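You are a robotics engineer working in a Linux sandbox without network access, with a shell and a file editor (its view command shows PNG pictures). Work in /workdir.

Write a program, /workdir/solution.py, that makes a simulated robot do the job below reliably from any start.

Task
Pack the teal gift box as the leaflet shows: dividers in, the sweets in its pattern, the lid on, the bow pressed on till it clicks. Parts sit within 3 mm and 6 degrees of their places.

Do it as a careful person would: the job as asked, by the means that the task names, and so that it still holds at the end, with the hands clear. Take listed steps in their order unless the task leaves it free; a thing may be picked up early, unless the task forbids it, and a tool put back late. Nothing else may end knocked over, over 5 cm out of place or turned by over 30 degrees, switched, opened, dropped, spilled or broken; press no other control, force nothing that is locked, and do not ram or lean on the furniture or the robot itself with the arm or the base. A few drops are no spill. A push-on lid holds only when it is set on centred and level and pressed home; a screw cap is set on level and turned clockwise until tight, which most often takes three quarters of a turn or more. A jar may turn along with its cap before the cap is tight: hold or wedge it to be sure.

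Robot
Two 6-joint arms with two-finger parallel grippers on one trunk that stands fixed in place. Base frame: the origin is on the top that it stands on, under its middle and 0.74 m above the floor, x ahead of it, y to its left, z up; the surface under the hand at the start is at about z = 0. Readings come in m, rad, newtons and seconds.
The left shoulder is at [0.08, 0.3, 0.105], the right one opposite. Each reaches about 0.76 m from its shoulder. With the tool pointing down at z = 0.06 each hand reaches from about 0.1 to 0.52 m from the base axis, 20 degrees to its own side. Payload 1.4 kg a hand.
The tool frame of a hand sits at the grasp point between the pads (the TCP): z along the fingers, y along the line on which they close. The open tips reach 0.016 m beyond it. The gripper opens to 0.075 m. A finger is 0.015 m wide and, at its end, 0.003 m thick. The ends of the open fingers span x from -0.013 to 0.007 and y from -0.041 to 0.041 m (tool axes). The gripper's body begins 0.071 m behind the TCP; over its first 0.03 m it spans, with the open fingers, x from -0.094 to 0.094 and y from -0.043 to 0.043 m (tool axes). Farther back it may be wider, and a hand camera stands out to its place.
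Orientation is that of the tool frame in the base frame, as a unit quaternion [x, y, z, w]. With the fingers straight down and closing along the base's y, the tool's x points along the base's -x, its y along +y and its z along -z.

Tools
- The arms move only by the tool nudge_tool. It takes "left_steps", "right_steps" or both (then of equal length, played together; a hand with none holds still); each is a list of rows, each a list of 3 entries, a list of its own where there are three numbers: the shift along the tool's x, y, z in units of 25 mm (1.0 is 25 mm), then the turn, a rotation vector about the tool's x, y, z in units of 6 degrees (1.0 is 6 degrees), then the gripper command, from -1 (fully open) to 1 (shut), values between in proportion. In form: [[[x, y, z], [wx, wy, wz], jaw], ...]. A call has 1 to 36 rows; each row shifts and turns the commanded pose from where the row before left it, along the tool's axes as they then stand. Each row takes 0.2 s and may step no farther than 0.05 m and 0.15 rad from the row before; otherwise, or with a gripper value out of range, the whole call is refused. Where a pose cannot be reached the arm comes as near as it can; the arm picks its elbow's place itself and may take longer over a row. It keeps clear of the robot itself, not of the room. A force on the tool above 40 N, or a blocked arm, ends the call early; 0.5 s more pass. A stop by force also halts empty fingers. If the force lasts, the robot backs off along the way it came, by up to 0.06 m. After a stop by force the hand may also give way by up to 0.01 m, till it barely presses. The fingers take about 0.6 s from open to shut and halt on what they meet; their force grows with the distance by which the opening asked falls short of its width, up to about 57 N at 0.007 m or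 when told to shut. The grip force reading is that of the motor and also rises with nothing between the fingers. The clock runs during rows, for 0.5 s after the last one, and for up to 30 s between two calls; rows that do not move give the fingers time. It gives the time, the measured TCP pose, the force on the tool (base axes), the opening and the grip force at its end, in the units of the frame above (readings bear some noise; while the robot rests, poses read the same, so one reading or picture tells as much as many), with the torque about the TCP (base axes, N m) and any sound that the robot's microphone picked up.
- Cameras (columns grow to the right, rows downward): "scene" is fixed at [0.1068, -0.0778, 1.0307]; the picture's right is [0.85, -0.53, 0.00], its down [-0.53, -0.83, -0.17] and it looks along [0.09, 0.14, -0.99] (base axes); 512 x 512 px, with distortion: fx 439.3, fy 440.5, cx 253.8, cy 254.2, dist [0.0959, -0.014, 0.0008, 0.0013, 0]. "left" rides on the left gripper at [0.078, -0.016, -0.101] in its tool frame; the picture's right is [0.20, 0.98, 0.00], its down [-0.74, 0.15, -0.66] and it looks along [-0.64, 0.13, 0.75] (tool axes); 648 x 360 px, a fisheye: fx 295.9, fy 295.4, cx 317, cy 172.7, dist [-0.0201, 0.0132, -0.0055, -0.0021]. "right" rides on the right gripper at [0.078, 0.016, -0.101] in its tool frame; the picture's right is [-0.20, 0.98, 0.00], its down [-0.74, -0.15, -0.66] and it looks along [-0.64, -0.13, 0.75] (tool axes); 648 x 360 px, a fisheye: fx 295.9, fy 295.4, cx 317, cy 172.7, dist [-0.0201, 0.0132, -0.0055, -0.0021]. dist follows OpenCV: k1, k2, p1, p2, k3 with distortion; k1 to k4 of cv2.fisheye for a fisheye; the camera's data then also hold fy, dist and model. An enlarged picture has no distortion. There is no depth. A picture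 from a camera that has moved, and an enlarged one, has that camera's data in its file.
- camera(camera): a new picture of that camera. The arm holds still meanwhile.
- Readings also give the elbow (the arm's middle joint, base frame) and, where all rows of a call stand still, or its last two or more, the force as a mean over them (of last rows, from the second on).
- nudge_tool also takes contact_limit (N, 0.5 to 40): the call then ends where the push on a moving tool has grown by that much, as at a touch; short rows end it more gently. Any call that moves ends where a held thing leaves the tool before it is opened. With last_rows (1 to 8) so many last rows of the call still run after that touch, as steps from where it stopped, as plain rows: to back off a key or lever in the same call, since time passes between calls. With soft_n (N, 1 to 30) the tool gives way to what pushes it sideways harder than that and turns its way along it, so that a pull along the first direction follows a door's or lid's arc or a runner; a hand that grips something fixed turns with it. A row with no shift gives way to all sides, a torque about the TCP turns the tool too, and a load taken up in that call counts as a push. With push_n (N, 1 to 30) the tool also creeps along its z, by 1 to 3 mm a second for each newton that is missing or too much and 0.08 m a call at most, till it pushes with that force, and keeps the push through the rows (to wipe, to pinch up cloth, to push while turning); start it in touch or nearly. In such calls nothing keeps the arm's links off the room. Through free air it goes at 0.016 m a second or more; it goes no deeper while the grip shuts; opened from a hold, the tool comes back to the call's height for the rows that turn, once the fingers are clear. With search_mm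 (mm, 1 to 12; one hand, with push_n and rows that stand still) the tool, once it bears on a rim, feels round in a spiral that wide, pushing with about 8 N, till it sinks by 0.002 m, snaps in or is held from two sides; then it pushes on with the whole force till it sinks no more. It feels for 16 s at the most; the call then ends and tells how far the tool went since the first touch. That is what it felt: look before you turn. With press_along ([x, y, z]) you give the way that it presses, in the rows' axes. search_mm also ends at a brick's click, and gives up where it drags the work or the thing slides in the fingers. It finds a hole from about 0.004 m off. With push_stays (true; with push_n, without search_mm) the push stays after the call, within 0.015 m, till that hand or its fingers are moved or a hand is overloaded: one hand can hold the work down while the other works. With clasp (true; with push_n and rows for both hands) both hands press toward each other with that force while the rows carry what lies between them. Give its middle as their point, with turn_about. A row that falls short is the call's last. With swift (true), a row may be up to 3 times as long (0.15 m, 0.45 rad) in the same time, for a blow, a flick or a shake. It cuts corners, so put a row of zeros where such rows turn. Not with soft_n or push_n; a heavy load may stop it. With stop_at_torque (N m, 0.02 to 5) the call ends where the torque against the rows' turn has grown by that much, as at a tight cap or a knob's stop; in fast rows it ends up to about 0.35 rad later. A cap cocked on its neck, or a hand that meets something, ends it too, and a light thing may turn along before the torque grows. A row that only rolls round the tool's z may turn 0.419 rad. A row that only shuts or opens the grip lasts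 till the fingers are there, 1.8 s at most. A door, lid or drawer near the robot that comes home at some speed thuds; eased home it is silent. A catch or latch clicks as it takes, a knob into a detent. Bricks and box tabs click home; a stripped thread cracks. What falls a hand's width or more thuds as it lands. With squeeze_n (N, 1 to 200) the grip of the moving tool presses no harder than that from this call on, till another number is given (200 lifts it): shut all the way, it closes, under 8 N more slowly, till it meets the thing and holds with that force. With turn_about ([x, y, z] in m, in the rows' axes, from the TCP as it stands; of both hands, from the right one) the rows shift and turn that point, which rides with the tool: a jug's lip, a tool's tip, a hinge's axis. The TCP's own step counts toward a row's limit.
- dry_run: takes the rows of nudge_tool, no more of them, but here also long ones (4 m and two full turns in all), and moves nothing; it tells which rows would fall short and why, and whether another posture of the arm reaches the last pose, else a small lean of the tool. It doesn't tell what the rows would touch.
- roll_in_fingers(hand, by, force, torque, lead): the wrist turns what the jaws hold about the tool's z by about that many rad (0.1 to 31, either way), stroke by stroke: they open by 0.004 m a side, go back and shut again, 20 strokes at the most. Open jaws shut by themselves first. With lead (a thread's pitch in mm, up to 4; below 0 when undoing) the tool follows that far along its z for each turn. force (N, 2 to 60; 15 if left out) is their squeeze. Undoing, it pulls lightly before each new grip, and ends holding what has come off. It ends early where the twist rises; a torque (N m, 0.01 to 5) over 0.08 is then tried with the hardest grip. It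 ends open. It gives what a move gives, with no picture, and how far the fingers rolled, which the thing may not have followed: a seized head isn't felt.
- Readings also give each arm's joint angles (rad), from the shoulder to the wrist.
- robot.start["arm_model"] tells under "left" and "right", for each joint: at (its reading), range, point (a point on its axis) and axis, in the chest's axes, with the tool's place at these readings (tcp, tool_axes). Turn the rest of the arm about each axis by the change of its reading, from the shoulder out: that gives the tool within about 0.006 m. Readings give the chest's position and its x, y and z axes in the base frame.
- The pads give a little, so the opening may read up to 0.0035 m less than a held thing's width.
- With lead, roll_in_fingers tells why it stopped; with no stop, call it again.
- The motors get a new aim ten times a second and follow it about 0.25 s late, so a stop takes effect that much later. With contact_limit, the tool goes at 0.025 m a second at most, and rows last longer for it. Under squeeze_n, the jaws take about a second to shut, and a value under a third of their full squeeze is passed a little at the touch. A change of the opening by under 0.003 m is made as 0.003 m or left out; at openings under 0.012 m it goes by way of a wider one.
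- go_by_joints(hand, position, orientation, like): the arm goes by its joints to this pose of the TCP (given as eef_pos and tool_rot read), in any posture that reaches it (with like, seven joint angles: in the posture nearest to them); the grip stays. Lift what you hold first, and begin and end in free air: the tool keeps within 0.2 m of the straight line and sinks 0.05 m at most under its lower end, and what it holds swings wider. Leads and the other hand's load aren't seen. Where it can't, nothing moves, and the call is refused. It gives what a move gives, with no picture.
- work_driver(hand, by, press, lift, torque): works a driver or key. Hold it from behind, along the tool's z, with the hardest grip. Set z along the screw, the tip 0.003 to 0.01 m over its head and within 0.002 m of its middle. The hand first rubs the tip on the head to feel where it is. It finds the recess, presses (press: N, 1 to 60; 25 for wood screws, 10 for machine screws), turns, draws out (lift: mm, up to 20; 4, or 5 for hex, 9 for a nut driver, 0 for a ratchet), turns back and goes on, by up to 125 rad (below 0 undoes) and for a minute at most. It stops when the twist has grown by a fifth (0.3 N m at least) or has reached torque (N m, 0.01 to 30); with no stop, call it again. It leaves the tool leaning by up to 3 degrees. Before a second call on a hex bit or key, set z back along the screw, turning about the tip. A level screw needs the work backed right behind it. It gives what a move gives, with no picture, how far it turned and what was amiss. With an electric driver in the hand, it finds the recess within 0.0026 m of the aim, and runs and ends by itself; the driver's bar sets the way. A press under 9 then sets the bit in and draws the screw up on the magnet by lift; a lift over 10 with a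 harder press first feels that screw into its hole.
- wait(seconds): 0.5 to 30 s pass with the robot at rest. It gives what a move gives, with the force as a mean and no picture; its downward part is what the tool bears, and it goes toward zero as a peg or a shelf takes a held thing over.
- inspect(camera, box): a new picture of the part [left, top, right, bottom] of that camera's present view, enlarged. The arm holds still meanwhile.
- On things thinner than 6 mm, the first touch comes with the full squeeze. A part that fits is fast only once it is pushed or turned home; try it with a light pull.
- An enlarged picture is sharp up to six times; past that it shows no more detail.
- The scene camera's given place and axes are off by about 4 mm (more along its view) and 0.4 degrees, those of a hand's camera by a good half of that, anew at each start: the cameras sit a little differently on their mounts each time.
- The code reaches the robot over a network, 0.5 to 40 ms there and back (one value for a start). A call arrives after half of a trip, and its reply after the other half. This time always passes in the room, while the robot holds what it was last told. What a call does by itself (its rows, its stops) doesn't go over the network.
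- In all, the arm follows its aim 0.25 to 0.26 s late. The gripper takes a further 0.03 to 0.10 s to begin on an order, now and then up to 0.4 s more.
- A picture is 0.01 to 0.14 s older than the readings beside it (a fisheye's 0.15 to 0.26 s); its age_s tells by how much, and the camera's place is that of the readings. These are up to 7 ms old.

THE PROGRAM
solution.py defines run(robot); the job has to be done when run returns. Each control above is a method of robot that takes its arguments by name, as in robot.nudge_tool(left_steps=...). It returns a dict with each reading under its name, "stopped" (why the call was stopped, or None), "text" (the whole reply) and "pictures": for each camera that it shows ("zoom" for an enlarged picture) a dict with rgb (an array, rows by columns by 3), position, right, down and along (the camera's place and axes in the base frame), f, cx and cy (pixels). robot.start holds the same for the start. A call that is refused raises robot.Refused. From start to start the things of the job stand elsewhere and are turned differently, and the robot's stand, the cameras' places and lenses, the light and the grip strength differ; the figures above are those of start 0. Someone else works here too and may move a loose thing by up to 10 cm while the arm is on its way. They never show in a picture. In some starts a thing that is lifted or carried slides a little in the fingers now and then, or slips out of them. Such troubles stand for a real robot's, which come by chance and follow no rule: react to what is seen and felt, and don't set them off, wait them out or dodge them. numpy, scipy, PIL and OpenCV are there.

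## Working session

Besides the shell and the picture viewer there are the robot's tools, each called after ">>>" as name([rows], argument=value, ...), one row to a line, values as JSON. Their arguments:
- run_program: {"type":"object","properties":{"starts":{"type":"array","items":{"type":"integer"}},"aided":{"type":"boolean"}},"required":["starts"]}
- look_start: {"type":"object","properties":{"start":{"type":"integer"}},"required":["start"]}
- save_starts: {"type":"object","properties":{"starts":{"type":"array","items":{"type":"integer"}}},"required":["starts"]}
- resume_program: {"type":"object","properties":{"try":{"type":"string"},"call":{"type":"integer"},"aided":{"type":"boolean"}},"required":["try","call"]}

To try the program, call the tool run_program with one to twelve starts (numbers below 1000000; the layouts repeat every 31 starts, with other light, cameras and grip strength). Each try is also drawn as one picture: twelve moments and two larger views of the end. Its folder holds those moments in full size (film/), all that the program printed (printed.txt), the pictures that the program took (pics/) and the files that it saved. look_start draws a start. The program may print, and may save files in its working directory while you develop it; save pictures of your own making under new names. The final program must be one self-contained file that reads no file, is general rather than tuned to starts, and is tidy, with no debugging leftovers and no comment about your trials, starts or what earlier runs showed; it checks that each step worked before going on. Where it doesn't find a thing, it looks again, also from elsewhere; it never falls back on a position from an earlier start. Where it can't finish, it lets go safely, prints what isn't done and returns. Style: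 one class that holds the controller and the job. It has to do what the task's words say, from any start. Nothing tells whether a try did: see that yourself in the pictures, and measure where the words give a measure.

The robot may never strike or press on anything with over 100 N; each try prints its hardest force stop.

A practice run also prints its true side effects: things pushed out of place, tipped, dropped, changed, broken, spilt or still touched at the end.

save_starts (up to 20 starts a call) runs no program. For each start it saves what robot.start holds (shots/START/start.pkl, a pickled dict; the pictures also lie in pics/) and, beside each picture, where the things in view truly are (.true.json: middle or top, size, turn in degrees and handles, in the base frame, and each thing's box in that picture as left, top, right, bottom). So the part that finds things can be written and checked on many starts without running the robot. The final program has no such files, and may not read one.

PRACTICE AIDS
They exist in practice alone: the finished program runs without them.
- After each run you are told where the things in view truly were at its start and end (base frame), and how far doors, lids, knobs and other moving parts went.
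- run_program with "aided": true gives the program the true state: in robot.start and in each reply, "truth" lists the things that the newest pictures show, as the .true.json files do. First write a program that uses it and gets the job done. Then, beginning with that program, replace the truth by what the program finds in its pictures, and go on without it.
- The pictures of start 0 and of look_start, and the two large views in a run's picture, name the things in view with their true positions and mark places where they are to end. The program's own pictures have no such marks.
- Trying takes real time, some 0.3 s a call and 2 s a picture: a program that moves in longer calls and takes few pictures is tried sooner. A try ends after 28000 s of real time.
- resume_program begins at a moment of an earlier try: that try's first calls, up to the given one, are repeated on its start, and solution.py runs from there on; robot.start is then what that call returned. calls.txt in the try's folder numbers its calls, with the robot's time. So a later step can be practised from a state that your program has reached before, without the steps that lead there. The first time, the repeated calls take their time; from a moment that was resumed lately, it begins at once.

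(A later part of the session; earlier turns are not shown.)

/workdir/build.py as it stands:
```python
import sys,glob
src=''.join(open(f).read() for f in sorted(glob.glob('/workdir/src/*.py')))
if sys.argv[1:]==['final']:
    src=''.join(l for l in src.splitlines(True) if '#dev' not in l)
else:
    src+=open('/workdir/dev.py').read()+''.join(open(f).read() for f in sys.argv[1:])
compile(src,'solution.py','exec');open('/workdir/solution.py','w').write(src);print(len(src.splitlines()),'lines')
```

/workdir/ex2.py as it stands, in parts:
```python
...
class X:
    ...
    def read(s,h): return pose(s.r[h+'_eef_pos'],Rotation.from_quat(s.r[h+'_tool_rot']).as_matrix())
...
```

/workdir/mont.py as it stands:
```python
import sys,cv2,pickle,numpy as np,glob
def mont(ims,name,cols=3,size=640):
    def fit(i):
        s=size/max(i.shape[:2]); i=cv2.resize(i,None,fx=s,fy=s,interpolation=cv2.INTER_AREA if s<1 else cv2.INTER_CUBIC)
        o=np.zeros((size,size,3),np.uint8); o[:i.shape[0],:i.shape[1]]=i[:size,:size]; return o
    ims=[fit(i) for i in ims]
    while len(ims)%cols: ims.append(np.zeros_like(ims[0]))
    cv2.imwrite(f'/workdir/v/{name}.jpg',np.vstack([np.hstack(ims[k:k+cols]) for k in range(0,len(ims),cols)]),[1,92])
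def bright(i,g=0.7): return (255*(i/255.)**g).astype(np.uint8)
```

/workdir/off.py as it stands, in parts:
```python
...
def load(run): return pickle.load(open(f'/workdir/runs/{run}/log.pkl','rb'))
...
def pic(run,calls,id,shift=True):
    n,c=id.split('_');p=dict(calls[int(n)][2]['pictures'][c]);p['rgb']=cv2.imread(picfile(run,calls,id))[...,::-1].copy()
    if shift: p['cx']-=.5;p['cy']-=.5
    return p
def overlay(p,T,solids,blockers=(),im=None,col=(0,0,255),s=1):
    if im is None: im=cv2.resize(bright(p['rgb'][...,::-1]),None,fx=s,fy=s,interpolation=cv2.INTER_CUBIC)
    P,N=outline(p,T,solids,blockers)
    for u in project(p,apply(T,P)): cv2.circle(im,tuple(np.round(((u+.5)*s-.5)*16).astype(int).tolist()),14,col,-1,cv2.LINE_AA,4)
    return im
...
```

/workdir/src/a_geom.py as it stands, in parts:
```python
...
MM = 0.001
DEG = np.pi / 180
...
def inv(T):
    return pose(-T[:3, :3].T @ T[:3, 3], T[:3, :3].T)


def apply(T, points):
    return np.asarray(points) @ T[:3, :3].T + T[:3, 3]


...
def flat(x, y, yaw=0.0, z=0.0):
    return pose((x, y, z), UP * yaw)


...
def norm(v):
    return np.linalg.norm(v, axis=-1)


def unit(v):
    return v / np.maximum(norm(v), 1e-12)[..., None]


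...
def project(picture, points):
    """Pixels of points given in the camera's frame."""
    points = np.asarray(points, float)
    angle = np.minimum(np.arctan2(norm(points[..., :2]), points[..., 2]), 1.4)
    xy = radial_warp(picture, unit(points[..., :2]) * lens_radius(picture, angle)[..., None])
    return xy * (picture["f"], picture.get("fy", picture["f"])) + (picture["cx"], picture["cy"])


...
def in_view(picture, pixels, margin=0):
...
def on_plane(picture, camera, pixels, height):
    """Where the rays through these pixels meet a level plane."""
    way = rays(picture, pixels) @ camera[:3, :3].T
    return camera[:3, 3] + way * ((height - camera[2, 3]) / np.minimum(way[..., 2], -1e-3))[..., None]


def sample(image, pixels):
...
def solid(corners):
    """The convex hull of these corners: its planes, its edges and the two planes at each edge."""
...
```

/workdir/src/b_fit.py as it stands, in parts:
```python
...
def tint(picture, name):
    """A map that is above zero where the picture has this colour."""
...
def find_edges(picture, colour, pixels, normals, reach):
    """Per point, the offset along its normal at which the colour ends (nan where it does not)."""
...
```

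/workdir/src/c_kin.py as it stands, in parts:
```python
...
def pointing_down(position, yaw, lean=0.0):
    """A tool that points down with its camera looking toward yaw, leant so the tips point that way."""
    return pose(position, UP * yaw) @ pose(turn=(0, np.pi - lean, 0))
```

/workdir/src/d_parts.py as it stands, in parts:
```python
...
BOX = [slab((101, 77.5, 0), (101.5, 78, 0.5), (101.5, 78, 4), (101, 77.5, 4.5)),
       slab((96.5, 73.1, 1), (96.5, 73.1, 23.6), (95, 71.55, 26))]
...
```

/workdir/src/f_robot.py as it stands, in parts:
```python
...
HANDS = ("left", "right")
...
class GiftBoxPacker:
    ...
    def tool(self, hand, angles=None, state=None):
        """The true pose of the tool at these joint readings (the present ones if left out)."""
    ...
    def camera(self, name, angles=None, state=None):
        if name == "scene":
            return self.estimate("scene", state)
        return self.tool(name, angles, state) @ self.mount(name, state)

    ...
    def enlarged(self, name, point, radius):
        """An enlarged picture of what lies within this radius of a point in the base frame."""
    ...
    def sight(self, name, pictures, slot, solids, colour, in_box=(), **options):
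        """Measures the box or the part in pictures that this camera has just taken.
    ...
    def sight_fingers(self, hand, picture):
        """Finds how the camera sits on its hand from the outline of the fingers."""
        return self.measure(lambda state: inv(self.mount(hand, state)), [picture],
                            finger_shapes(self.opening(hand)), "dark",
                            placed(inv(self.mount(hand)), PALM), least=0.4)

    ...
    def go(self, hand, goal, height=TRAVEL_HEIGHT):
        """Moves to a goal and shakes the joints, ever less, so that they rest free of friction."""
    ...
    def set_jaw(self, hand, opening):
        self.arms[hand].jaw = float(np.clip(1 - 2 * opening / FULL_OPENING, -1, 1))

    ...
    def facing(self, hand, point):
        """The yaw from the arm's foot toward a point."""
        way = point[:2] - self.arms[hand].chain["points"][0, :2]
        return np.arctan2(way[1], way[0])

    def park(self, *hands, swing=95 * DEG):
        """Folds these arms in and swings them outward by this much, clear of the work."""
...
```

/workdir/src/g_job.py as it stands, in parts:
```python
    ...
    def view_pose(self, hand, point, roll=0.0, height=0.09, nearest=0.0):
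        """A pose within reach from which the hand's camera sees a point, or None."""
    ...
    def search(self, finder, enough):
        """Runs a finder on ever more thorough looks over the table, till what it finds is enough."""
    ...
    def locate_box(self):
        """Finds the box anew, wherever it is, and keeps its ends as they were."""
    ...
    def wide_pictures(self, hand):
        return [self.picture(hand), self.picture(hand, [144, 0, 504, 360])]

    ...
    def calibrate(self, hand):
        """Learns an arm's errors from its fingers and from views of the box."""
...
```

View /workdir/start0/pics/000_scene.png

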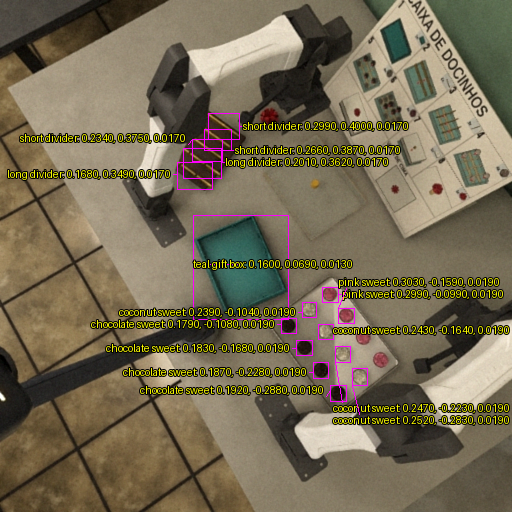

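```bash
cd /workdir && python -c "
from mont import *
ims=[bright(cv2.imread(f'runs/007_start2/pics/{n}.png')) for n in ['023_zoom','026_zoom','029_zoom','033_zoom','036_zoom','043_zoom']]
print([i.shape for i in ims])
mont(ims,'a',3,648)
"
```

```text
[(648, 648, 3), (648, 648, 3), (648, 648, 3), (648, 648, 3), (648, 648, 3), (648, 648, 3)]
```

View /workdir/v/a.jpg

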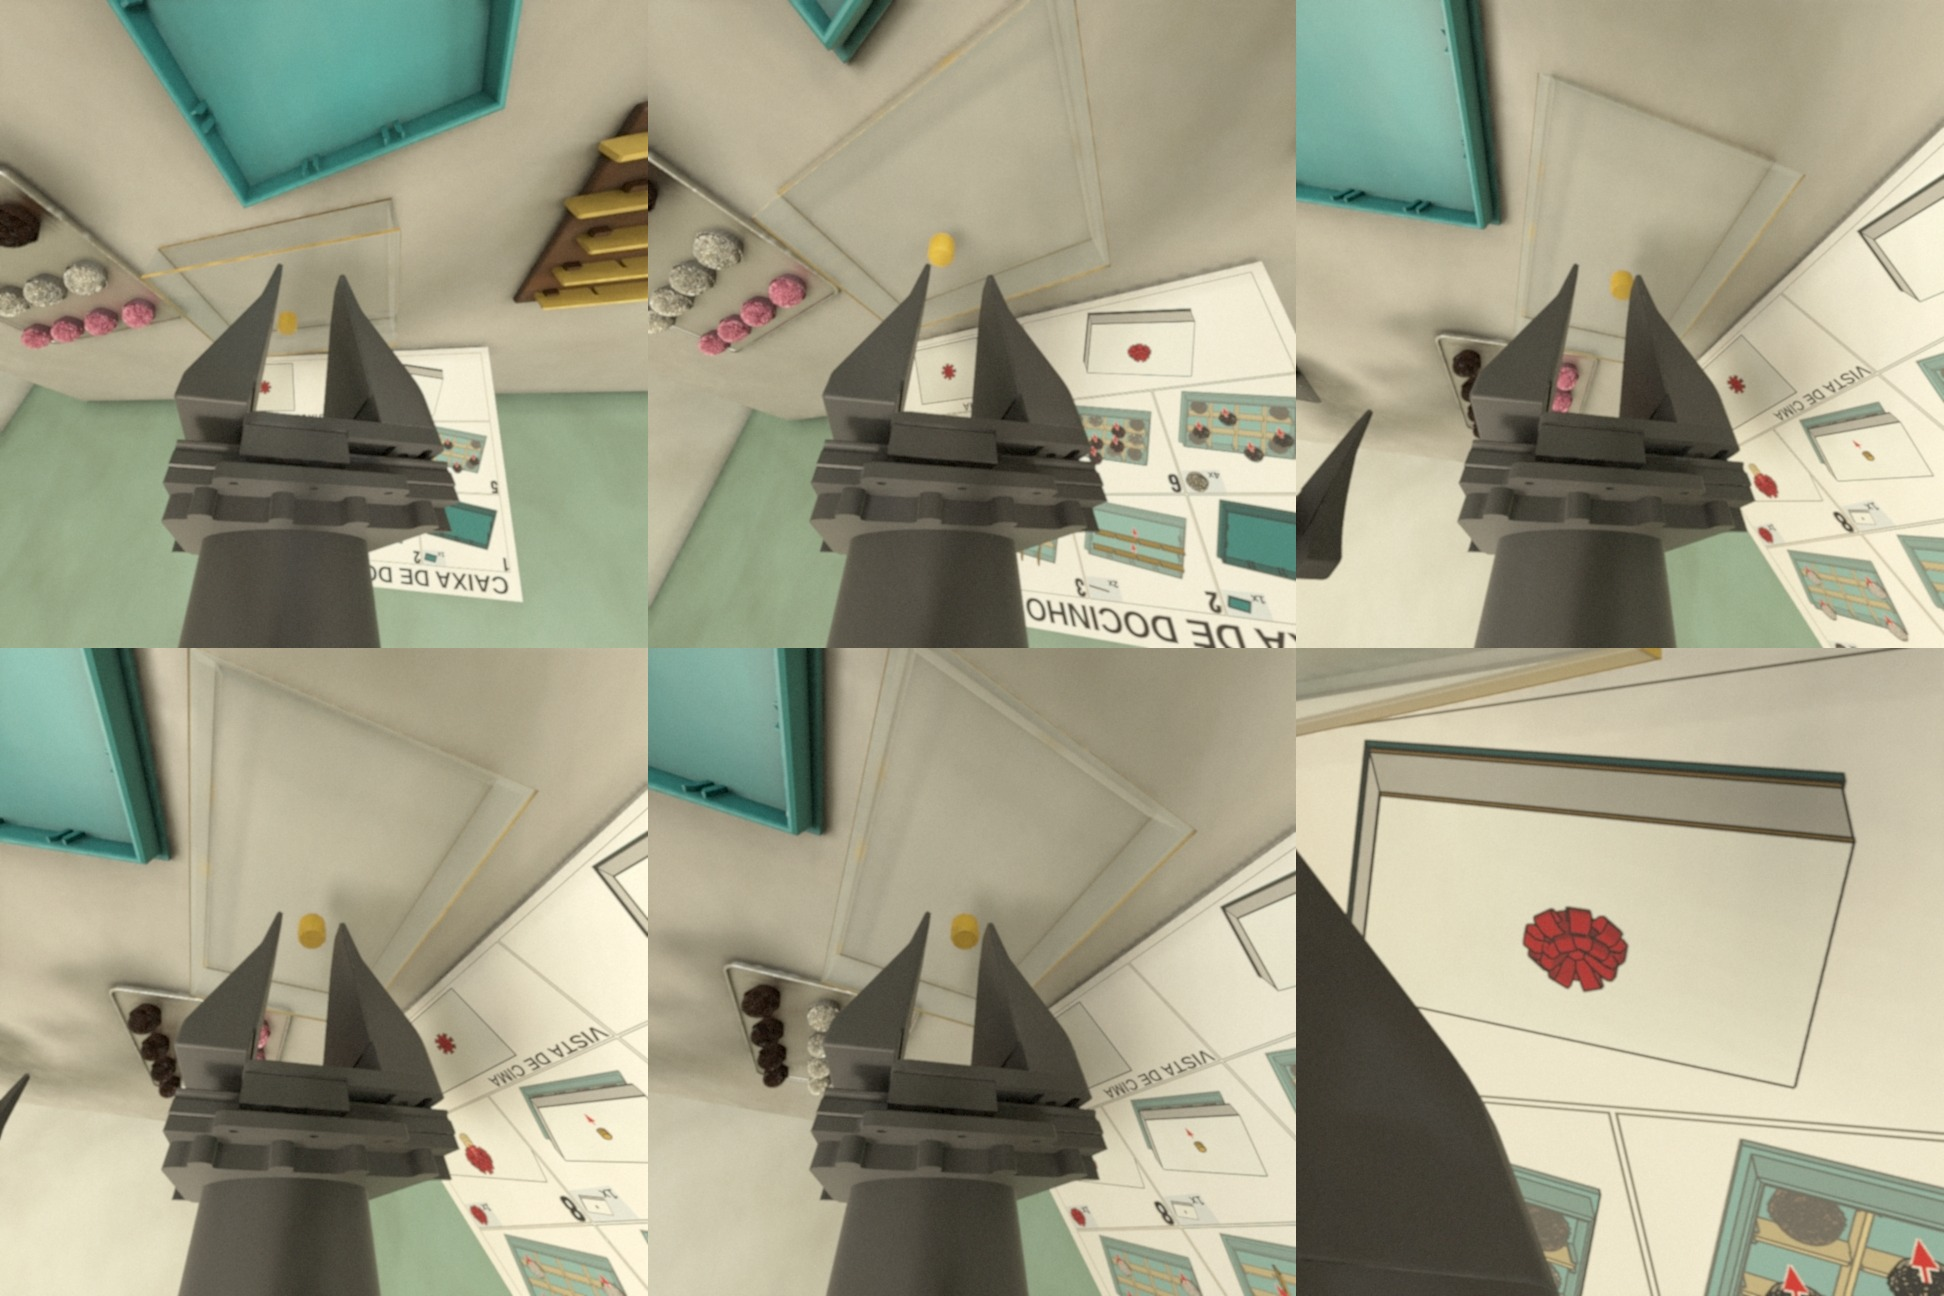

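```bash
cd /workdir && cat > e8.py <<'E'

def experiment(p):
    p.locate_box()
    for hand in HANDS[::-1]: p.calibrate(hand)
    def view(hand,tag,pics):
        for q in pics: p.note('view',id=q['id'],what=tag,camera=q['camera'],tool=p.tool(hand))
    lid=p.search(find_lid,lambda f:f['lid'])['lid'];bow=p.search(find_bow,lambda f:f['bow'])['bow']
    print([T[:2,3]*1e3 for T in lid],[T[:2,3]*1e3 for T in bow])
    for what,Ts,z,hs in (('bow',bow,0.012,(0.06,0.06,0.06,0.06,0.06)),('lid',lid,0.04,(0.09,0.09,0.09,0.075,0.075))):
        c=np.r_[Ts[0][:2,3],z];hand='left' if c[1]>0 else 'right'
        p.park(*set(HANDS)-{hand});p.set_jaw(hand,0.075)
        for roll,h,back in zip((0,-70,70,-35,35),hs,(0.03,0,0,0.0,0.0)):
            g=p.view_pose(hand,c,roll*DEG,h,back)
            p.go(hand,g)
            pics=p.wide_pictures(hand);p.sight_fingers(hand,pics[1]);p.sight(hand,pics,'box',BOX,'teal')
            for q in pics:q['camera']=p.camera(hand)
            view(hand,what,pics+[p.enlarged(hand,c,0.04)])
        f=p.facing(hand,c)
        for back,h,lean in ((0.09,0.04,20),):
            g=pointing_down(np.r_[c[:2]-back*np.array([np.cos(f),np.sin(f)]),0.07],f,lean*DEG)
            if p.go(hand,g): view(hand,what,[p.enlarged(hand,c,0.04)])
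E
python build.py e8.py
```

```text
1292 lines
```

>>> run_program(starts=[31,38])

```text
start 31: the program ran to its end; ended at 182 s after 82 calls; force stops 0; side effects: none; picture: runs/015_start31/film.png
truly, at the start (base frame, m): teal gift box middle [0.16, 0.069, 0.013], turned 81.0 degrees; long divider middle [0.168, 0.349, 0.017], turned -69.0 degrees; long divider middle [0.201, 0.362, 0.017], turned -69.0 degrees; short divider middle [0.234, 0.375, 0.017], turned -69.0 degrees; short divider middle [0.266, 0.387, 0.017], turned -69.0 degrees; short divider middle [0.299, 0.4, 0.017], turned -69.0 degrees; chocolate sweet middle [0.179, -0.108, 0.019], turned -86.0 degrees; chocolate sweet middle [0.183, -0.168, 0.019], turned -49.0 degrees; chocolate sweet middle [0.187, -0.228, 0.019], turned -12.0 degrees; chocolate sweet middle [0.192, -0.288, 0.019], turned 25.0 degrees; coconut sweet middle [0.239, -0.104, 0.019], turned -49.0 degrees; coconut sweet middle [0.243, -0.164, 0.019], turned -12.0 degrees; coconut sweet middle [0.247, -0.223, 0.019], turned 25.0 degrees; coconut sweet middle [0.252, -0.283, 0.019], turned 62.0 degrees; pink sweet middle [0.299, -0.099, 0.019], turned -12.0 degrees; pink sweet middle [0.303, -0.159, 0.019], turned 25.0 degrees
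truly, at the end (base frame, m): teal gift box middle [0.16, 0.069, 0.013], turned 81.0 degrees; long divider middle [0.168, 0.349, 0.017], turned -69.0 degrees; long divider middle [0.201, 0.362, 0.017], turned -69.0 degrees; short divider middle [0.234, 0.375, 0.017], turned -69.0 degrees; short divider middle [0.266, 0.387, 0.017], turned -69.0 degrees; short divider middle [0.299, 0.4, 0.017], turned -69.0 degrees; chocolate sweet middle [0.179, -0.108, 0.019], turned -86.0 degrees; chocolate sweet middle [0.183, -0.168, 0.019], turned -49.0 degrees; chocolate sweet middle [0.187, -0.228, 0.019], turned -12.0 degrees; chocolate sweet middle [0.192, -0.288, 0.019], turned 25.0 degrees; coconut sweet middle [0.239, -0.104, 0.019], turned -49.0 degrees; coconut sweet middle [0.243, -0.164, 0.019], turned -12.0 degrees; coconut sweet middle [0.247, -0.223, 0.019], turned 25.0 degrees; coconut sweet middle [0.252, -0.283, 0.019], turned 62.0 degrees; pink sweet middle [0.299, -0.099, 0.019], turned -12.0 degrees; pink sweet middle [0.303, -0.159, 0.019], turned 25.0 degrees
[array([392.8, 132.8])] [array([399.5, 340.5])]
real 175 s cpu 6

start 38: the program ran to its end; ended at 182 s after 82 calls; force stops 0; side effects: none; picture: runs/015_start38/film.png
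truly, at the start (base frame, m): teal gift box middle [0.228, 0.124, 0.013], turned 77.0 degrees; long divider middle [0.184, 0.367, 0.017], turned -87.0 degrees; long divider middle [0.219, 0.369, 0.017], turned -87.0 degrees; short divider middle [0.253, 0.371, 0.017], turned -87.0 degrees; short divider middle [0.288, 0.373, 0.017], turned -87.0 degrees; short divider middle [0.323, 0.375, 0.017], turned -87.0 degrees; chocolate sweet middle [0.239, -0.107, 0.019], turned -91.0 degrees; chocolate sweet middle [0.238, -0.167, 0.019], turned -54.0 degrees; chocolate sweet middle [0.237, -0.227, 0.019], turned -17.0 degrees; chocolate sweet middle [0.236, -0.287, 0.019], turned 20.0 degrees; coconut sweet middle [0.299, -0.108, 0.019], turned -54.0 degrees; coconut sweet middle [0.298, -0.168, 0.019], turned -17.0 degrees; coconut sweet middle [0.297, -0.228, 0.019], turned 20.0 degrees; coconut sweet middle [0.296, -0.288, 0.019], turned 57.0 degrees; pink sweet middle [0.359, -0.109, 0.019], turned -17.0 degrees; pink sweet middle [0.358, -0.169, 0.019], turned 20.0 degrees
truly, at the end (base frame, m): teal gift box middle [0.228, 0.124, 0.013], turned 77.0 degrees; long divider middle [0.184, 0.367, 0.017], turned -87.0 degrees; long divider middle [0.219, 0.369, 0.017], turned -87.0 degrees; short divider middle [0.323, 0.375, 0.017], turned -87.0 degrees; chocolate sweet middle [0.239, -0.107, 0.019], turned -91.0 degrees; chocolate sweet middle [0.238, -0.167, 0.019], turned -54.0 degrees; chocolate sweet middle [0.237, -0.227, 0.019], turned -17.0 degrees; chocolate sweet middle [0.236, -0.287, 0.019], turned 20.0 degrees; coconut sweet middle [0.299, -0.108, 0.019], turned -54.0 degrees; coconut sweet middle [0.298, -0.168, 0.019], turned -17.0 degrees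; coconut sweet middle [0.297, -0.228, 0.019], turned 20.0 degrees; coconut sweet middle [0.296, -0.288, 0.019], turned 57.0 degrees; pink sweet middle [0.359, -0.109, 0.019], turned -17.0 degrees; pink sweet middle [0.358, -0.169, 0.019], turned 20.0 degrees; pink sweet middle [0.357, -0.229, 0.019], turned 57.0 degrees; pink sweet middle [0.356, -0.289, 0.019], turned 94.0 degrees
[array([434.,  60.])] [array([389.8, 247.3])]
real 172 s cpu 6
```

```bash
cd /workdir && grep view runs/015_start31/log.txt | cut -c1-60 | awk '{print $4,$5}' | tr '\n' ' '; cat > t17.py <<'E'
exec(open('off.py').read())
ims=[]
for run in ('015_start31','015_start38'):
    calls,notes,_=load(run)
    V=[k for n,t,k in notes if t=='view' and k['what']=='bow']
    for k in V:
        p=pic(run,calls,k['id'])
        if p['f']>500: ims.append(bright(p['rgb'][...,::-1]))
mont(ims,'a',4,480)
E
python t17.py
```

```text
id=036_left what=bow id=037_zoom what=bow id=038_zoom what=bow id=040_left what=bow id=041_zoom what=bow id=042_zoom what=bow id=045_left what=bow id=046_zoom what=bow id=047_zoom what=bow id=050_left what=bow id=051_zoom what=bow id=052_zoom what=bow id=054_left what=bow id=055_zoom what=bow id=056_zoom what=bow id=058_zoom what=bow id=060_left what=lid id=061_zoom what=lid id=062_zoom what=lid id=064_left what=lid id=065_zoom what=lid id=066_zoom what=lid id=069_left what=lid id=070_zoom what=lid id=071_zoom what=lid id=074_left what=lid id=075_zoom what=lid id=076_zoom what=lid id=078_left what=lid id=079_zoom what=lid id=080_zoom what=lid id=082_zoom what=lid 
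```

View /workdir/v/a.jpg

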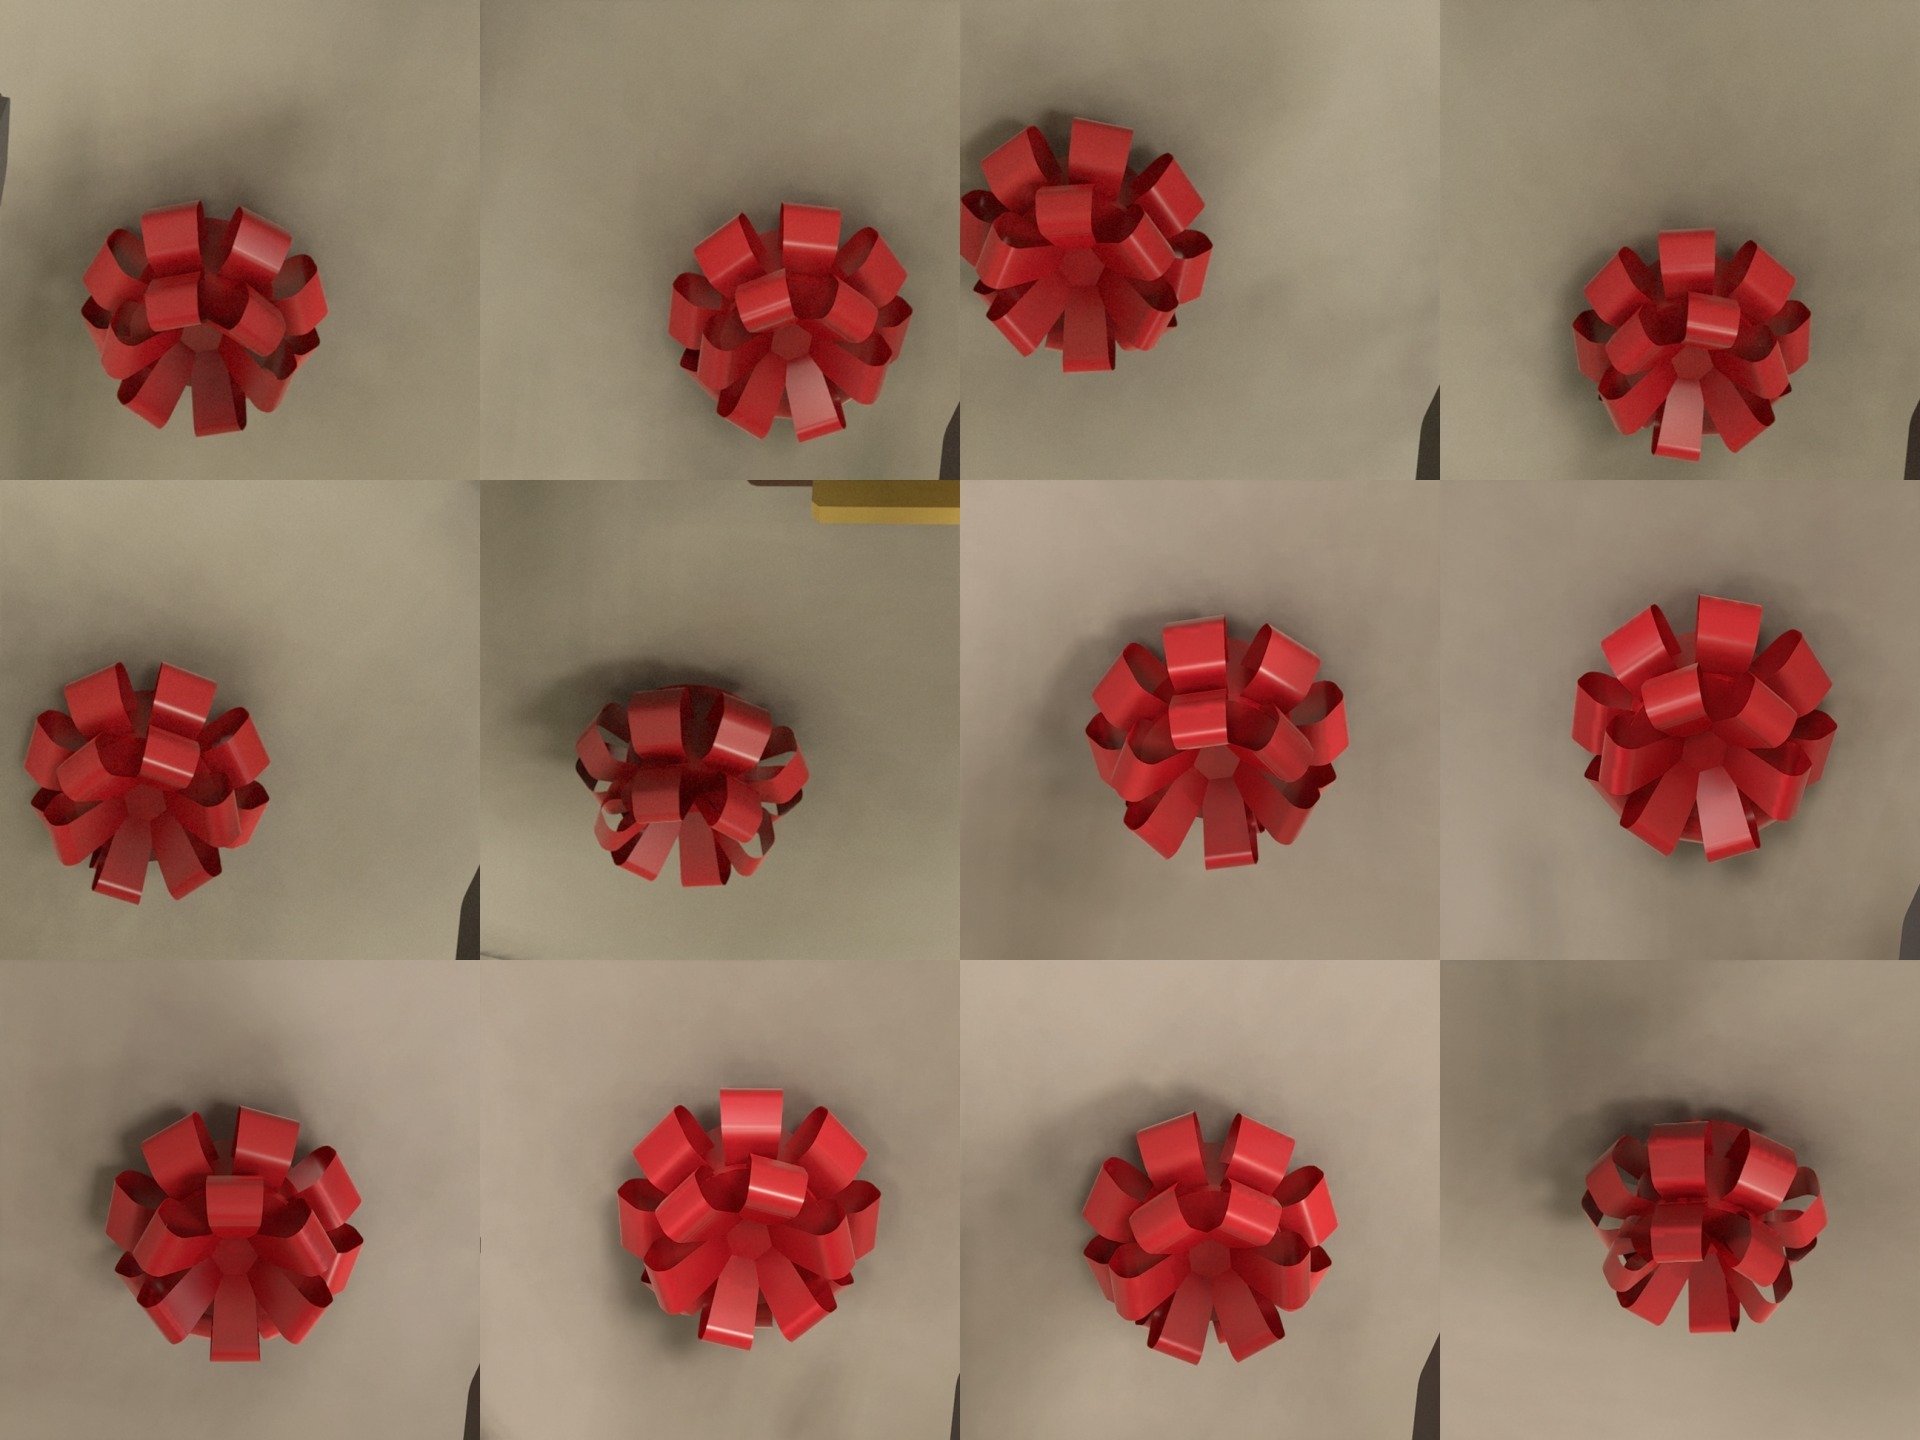

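```bash
cd /workdir && cat > t17.py <<'E'
exec(open('off.py').read())
ims=[]
run='015_start31'
calls,notes,_=load(run)
V=[k for n,t,k in notes if t=='view' and k['what']=='lid']
P=[pic(run,calls,k['id']) for k in V]
ims=[bright(p['rgb'][...,::-1]) for p in P if 300<p['f']<500][:4]+[bright(p['rgb'][...,::-1]) for p in P if p['f']>500][-2:]
mont(ims,'a',3,648)
E
python t17.py
```

```text
(no output)
```

View /workdir/v/a.jpg

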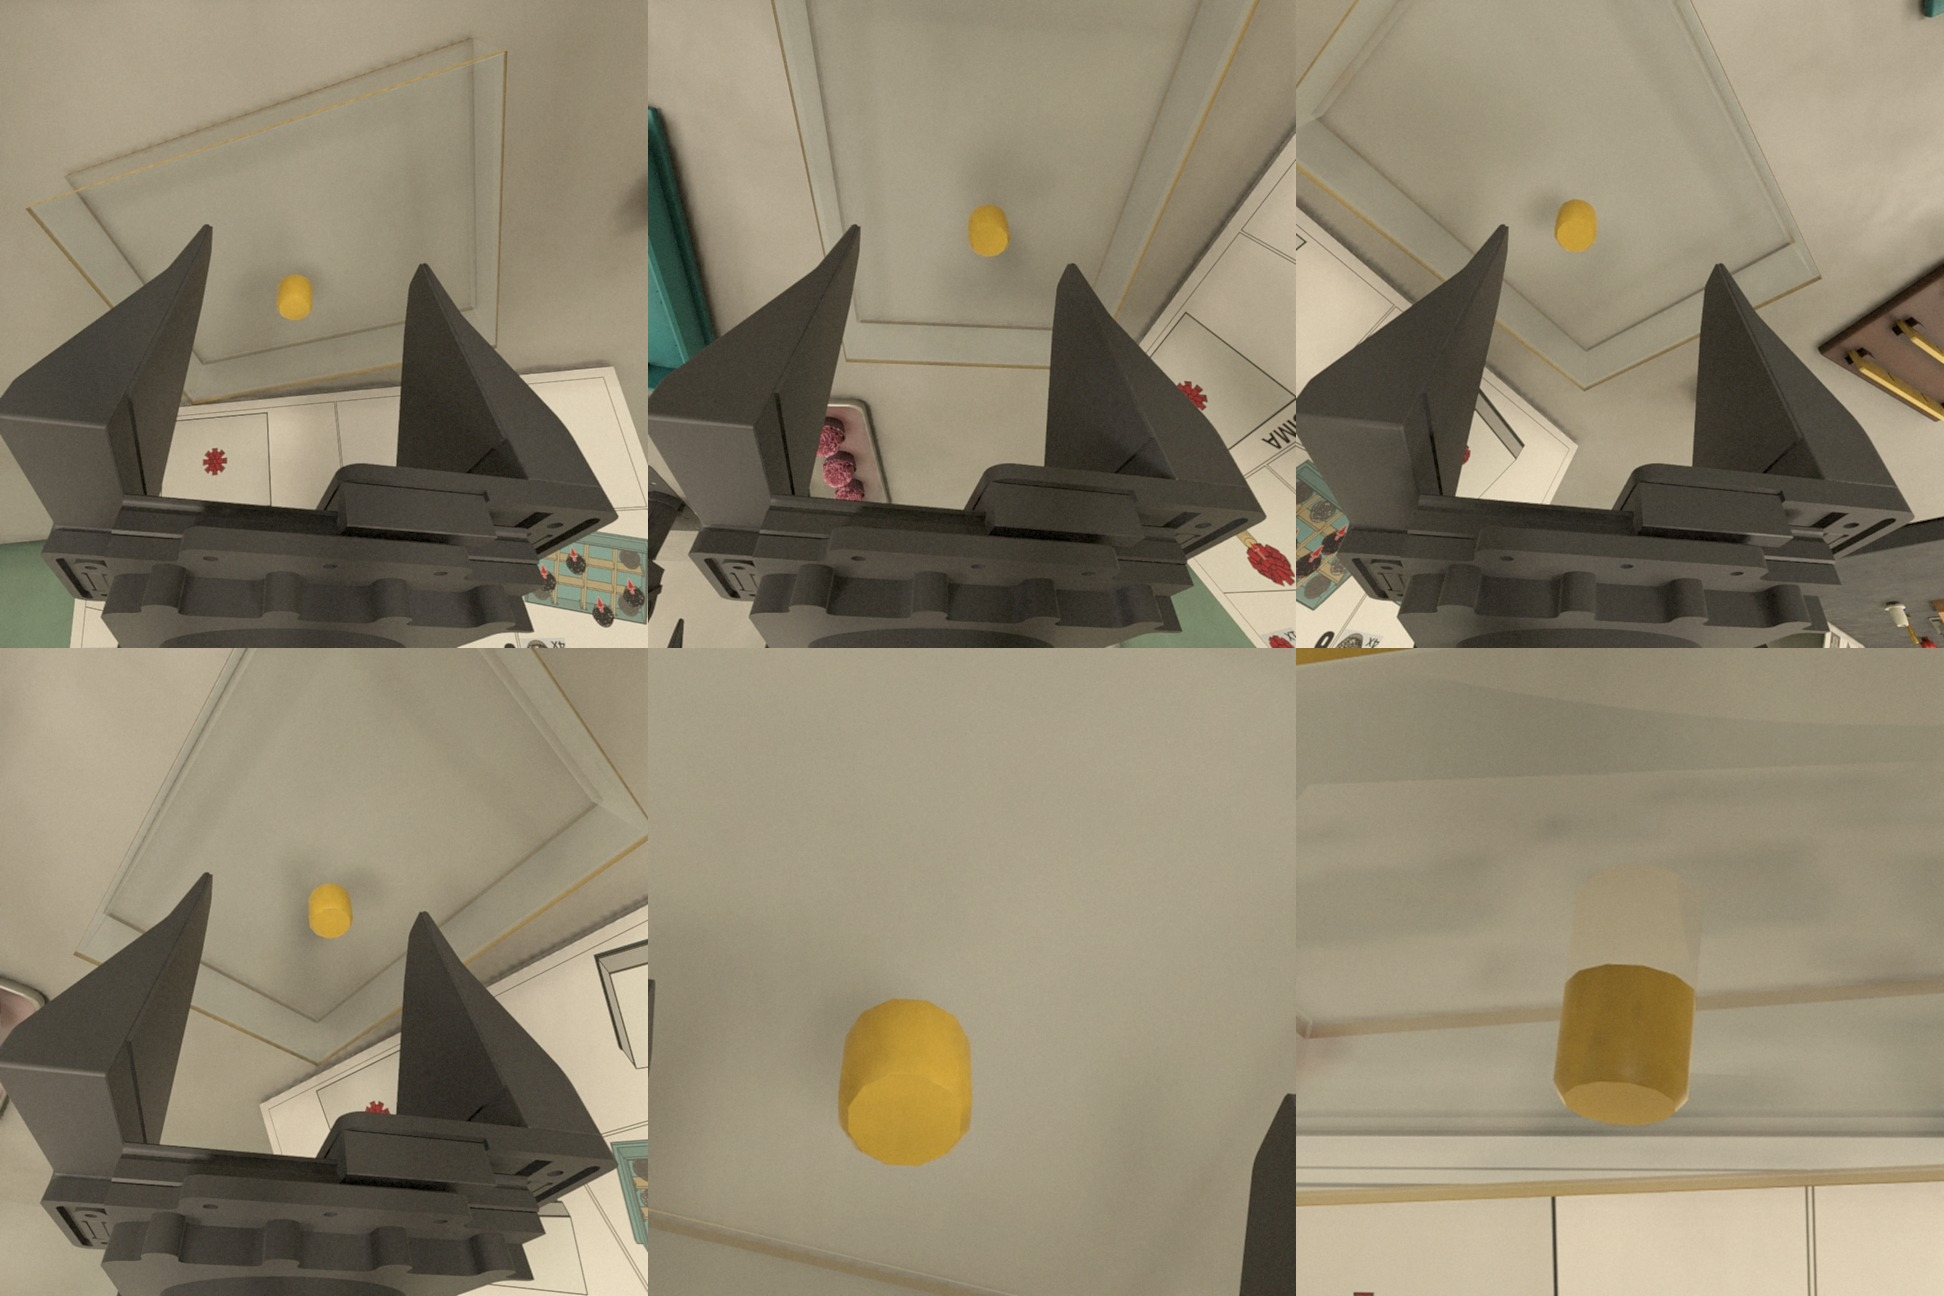

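```bash
cd /workdir && cat > t18.py <<'E'
exec(open('off.py').read())
np.set_printoptions(precision=2)
run='015_start31'
calls,notes,_=load(run)
V=[dict(pic(run,calls,k['id']),camera=k['camera']) for n,t,k in notes if t=='view' and k['what']=='lid']
W=[p for p in V if 300<p['f']<500]
obs=[(0,'t',507,52),(0,'t',27,208),(0,'b',472,38),(0,'b',68,177),(0,'b',476,310),(0,'b',205,363),(1,'t',846-648,361),(1,'b',858-648,322),(2,'t',1584-1296,390),(2,'b',1587-1296,349),(2,'t',1821-1296,279),(2,'b',1793-1296,242),(3,'t',76,954-648),(3,'b',106,913-648),(3,'t',316,1065-648),(3,'b',318,1021-648)]
for i,k,u,v in obs: print(i,k,on_plane(W[i],W[i]['camera'],np.array([u,v]),0.0 if k=='b' else 0.035)*1e3)
def res(x):
    r=[]
    for i,k,u,v in obs:
        a,b,h=(x[3],x[4],x[5]) if k=='t' else (x[6],x[7],0)
        C=apply(flat(x[0],x[1],x[2]),[(s*a,t*b,h) for s in(-1,1) for t in(-1,1)])
        d=project(W[i],apply(inv(W[i]['camera']),C))-(u,v);r+=list(d[norm(d).argmin()])
    return np.array(r)
best=min((optimize.least_squares(res,[.393,.133,a,.1,.076,.035,.1,.076]) for a in np.arange(0,3.1,.3)),key=lambda s:s.cost)
print(best.x*1e3,best.fun.std())
# colour maps
ims=[]
for p in W[:2]+W[3:4]:
    c=cv2.GaussianBlur(p['rgb'].astype(np.float32),(0,0),0.8);L=np.log(c+10);g=0.5*(L[...,0]+L[...,1])-L[...,2]
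    r=g-cv2.medianBlur(np.clip(g*200+100,0,255).astype(np.uint8),15)/200.+.5
    ims.append(cv2.cvtColor(np.clip(r*1500+60,0,255).astype(np.uint8),cv2.COLOR_GRAY2BGR))
mont(ims,'a',3,648)
E
python t18.py
```

```text
0 t [326.6  225.65  35.  ]
0 t [332.25  24.21  35.  ]
0 b [325.86 225.17   0.  ]
0 b [332.67  25.57   0.  ]
0 b [481.76 229.7    0.  ]
0 b [484.47  31.52   0.  ]
1 t [330.51  23.24  35.  ]
1 b [330.99  23.95   0.  ]
2 t [480.69 232.11  35.  ]
2 b [478.31 230.82  -0.  ]
2 t [325.81 230.02  35.  ]
2 b [326.22 228.72   0.  ]
3 t [331.56  23.98  35.  ]
3 b [331.9  24.7   0. ]
3 t [484.64  27.92  35.  ]
3 b [484.85  30.73   0.  ]
[ 405.35  127.89 3169.48   76.32   99.62   37.28   76.44  100.1 ] 1.4106352861158484
```

View /workdir/v/a.jpg

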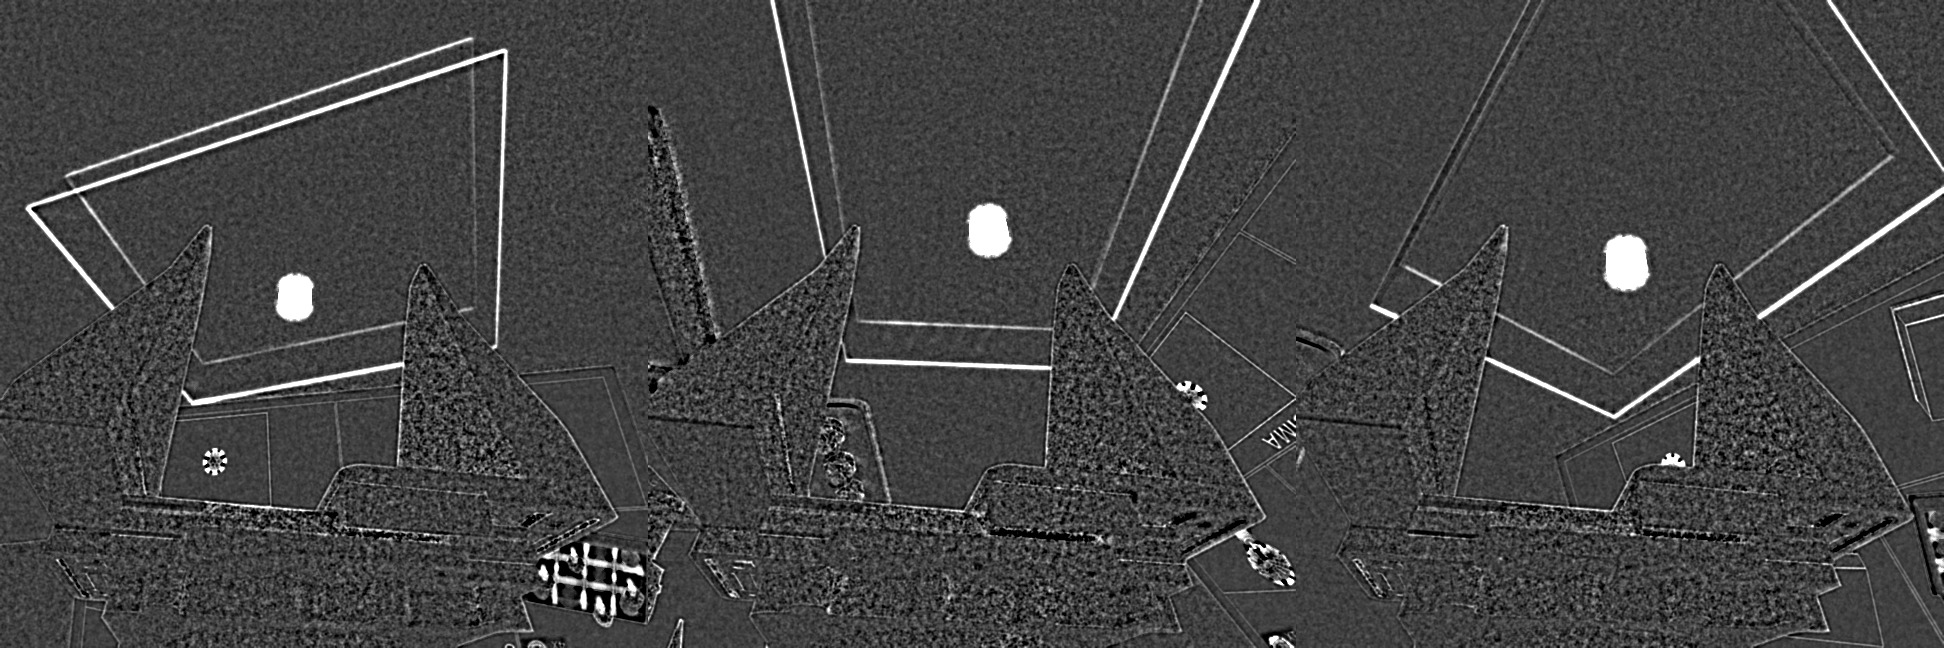

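```bash
cd /workdir
cat > t19.py <<'E'
exec(open('off.py').read())
np.set_printoptions(precision=2)
def views(run,what):
    calls,notes,_=load(run)
    return [dict(pic(run,calls,k['id']),camera=k['camera']) for n,t,k in notes if t=='view' and k['what']==what]
def contour(p,colour):
    m=(tint(p,colour)>0).astype(np.uint8);c=max(cv2.findContours(m,cv2.RETR_EXTERNAL,cv2.CHAIN_APPROX_NONE)[0],key=cv2.contourArea)[:,0].astype(float)
    n=unit(np.roll(c,-3,0)-np.roll(c,3,0))[:,::-1]*(-1,1)
    if sample(tint(p,colour),c+3*n).mean()>sample(tint(p,colour),c-3*n).mean(): n=-n
    o=find_edges(p,colour,c,n,3);k=np.isfinite(o)&in_view(p,c,4);return (c+n*np.nan_to_num(o)[:,None])[k]
def sdist(p,T,clouds,u):
    D=[]
    for c in clouds:
        q=project(p,apply(T,c));h=ConvexHull(q).equations;D.append((u@h[:,:2].T+h[:,2]).max(1))
    return np.min(D,0)
def loops(n,a0,w,rc,zc,a,b,phi,r0,z0):
    t=np.arange(16)*np.pi/8;x,y=a*np.cos(t),b*np.sin(t)
    prof=list(zip(rc+x*np.cos(phi)-y*np.sin(phi),zc+x*np.sin(phi)+y*np.cos(phi)))+[(r0,z0)]
    c=np.array([(r,s*w/2,z) for r,z in prof for s in(-1,1)])*MM
    return [apply(flat(0,0,a0+2*np.pi*k/n),c) for k in range(n)]
def ring(r,z,n=24): t=np.arange(n)*2*np.pi/n;return np.c_[r*np.cos(t),r*np.sin(t),z+0*t]*MM
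def bow(s): return loops(9,0,*s[:6],4,5)+loops(7,s[12],*s[6:12],3,14)+[np.r_[ring(s[13],0),ring(s[13],2)],np.r_[ring(9,0),ring(9,15)]]
if __name__=='__main__':
    G=[[p for p in views(r,'bow') if p['f']>500] for r in('015_start31','015_start38')]
    s0=np.array([9,15,9,7,4,.3, 8,11,21,7,4,.8, 0.,18])
    P=[];yaws=[]
    for g in G:
        for p in g:
            p['u']=contour(p,'red')[::6];u=p['u'];p['xy']=on_plane(p,p['camera'],(u.min(0)+u.max(0))/2,0.012)[:2]
        def cost(a,d):
            s=s0.copy();s[12]=d;return sum(np.abs(sdist(p,inv(p['camera'])@flat(*p['xy'],a),bow(s),p['u'][::2])).mean() for p in g[:5])
        C=np.array([[cost(a,d-a) for d in np.arange(6)*2*np.pi/42] for a in np.arange(6)*2*np.pi/54]);i,j=np.unravel_index(C.argmin(),C.shape);print(C.min(),C.max())
        yaws+=[i*2*np.pi/54,j*2*np.pi/42];P+=g
    def parts(x):
        for i,p in enumerate(P):
            k=i//6;s=x[:14].copy();s[12]=x[15+2*k]-x[14+2*k];d=x[18+3*i:21+3*i]
            yield p,inv(p['camera'])@flat(*(p['xy']+d[:2]*MM),x[14+2*k],d[2]*MM),bow(s)
    def res(x): return np.concatenate([sdist(p,T,B,p['u'])/3 for p,T,B in parts(x)]+[x[20::3]/0.5])
    from scipy.sparse import lil_matrix
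    x=np.r_[s0,yaws,np.zeros(36)];N=[len(p['u']) for p in P];S=lil_matrix((sum(N)+12,54));S[:,:18]=1
    for i in range(12): S[sum(N[:i]):sum(N[:i+1]),18+3*i:21+3*i]=1;S[sum(N)+i,20+3*i]=1
    for fs in (2,0.5):
        r=optimize.least_squares(res,x,loss='soft_l1',f_scale=fs,jac_sparsity=S,max_nfev=30,x_scale='jac');x=r.x
        print(x[:14],x[14:18]/DEG,np.median(np.abs(r.fun))*3)
    print(np.array([p['xy']*1e3 for p in P])+x[18:].reshape(-1,3)[:,:2],x[20::3])
    pickle.dump(x,open('bowfit.pkl','wb'))
    ims=[]
    for p,T,B in parts(x):
        im=overlay(p,T,[solid(c) for c in B]);u=p['u'];c=(u.min(0)+u.max(0))/2;ims.append(cv2.getRectSubPix(im,(420,420),tuple(c.tolist())))
    mont(ims[:6]+ims[9:],'a',3,500)
E
sed -i 's/col=(0,0,255),s=1)/col=(0,255,0),s=1)/' off.py; time python t19.py
```

```text
43.83474390699308 53.84342944634982
49.76594027835921 56.40606057022895
[10.17 22.03 11.76  0.01 -1.26  0.41  8.75 15.77 27.53  1.53  0.03  2.13  0.   11.69] [12.11 28.07 32.81 11.58] 3.5507679597555644
[10.43 22.13 11.63  0.02 -1.27  0.45  8.66 15.9  27.45  1.72 -0.    2.12  0.   12.02] [11.29 27.95 32.85 11.55] 3.2653857212196726
[[418.6  338.51]
 [418.43 337.83]
 [420.01 339.33]
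 [418.63 337.96]
 [419.54 339.43]
 [414.7  338.75]
 [392.26 250.15]
 [392.72 250.99]
 [391.89 250.41]
 [392.24 251.14]
 [391.77 250.91]
 [386.98 251.3 ]] [-2.74 -1.66 -3.21 -2.59 -3.88  1.45 -0.03  1.4   0.24  0.25  0.8   2.78]
real	0m20.819s
user	0m20.689s
sys	0m0.320s
```

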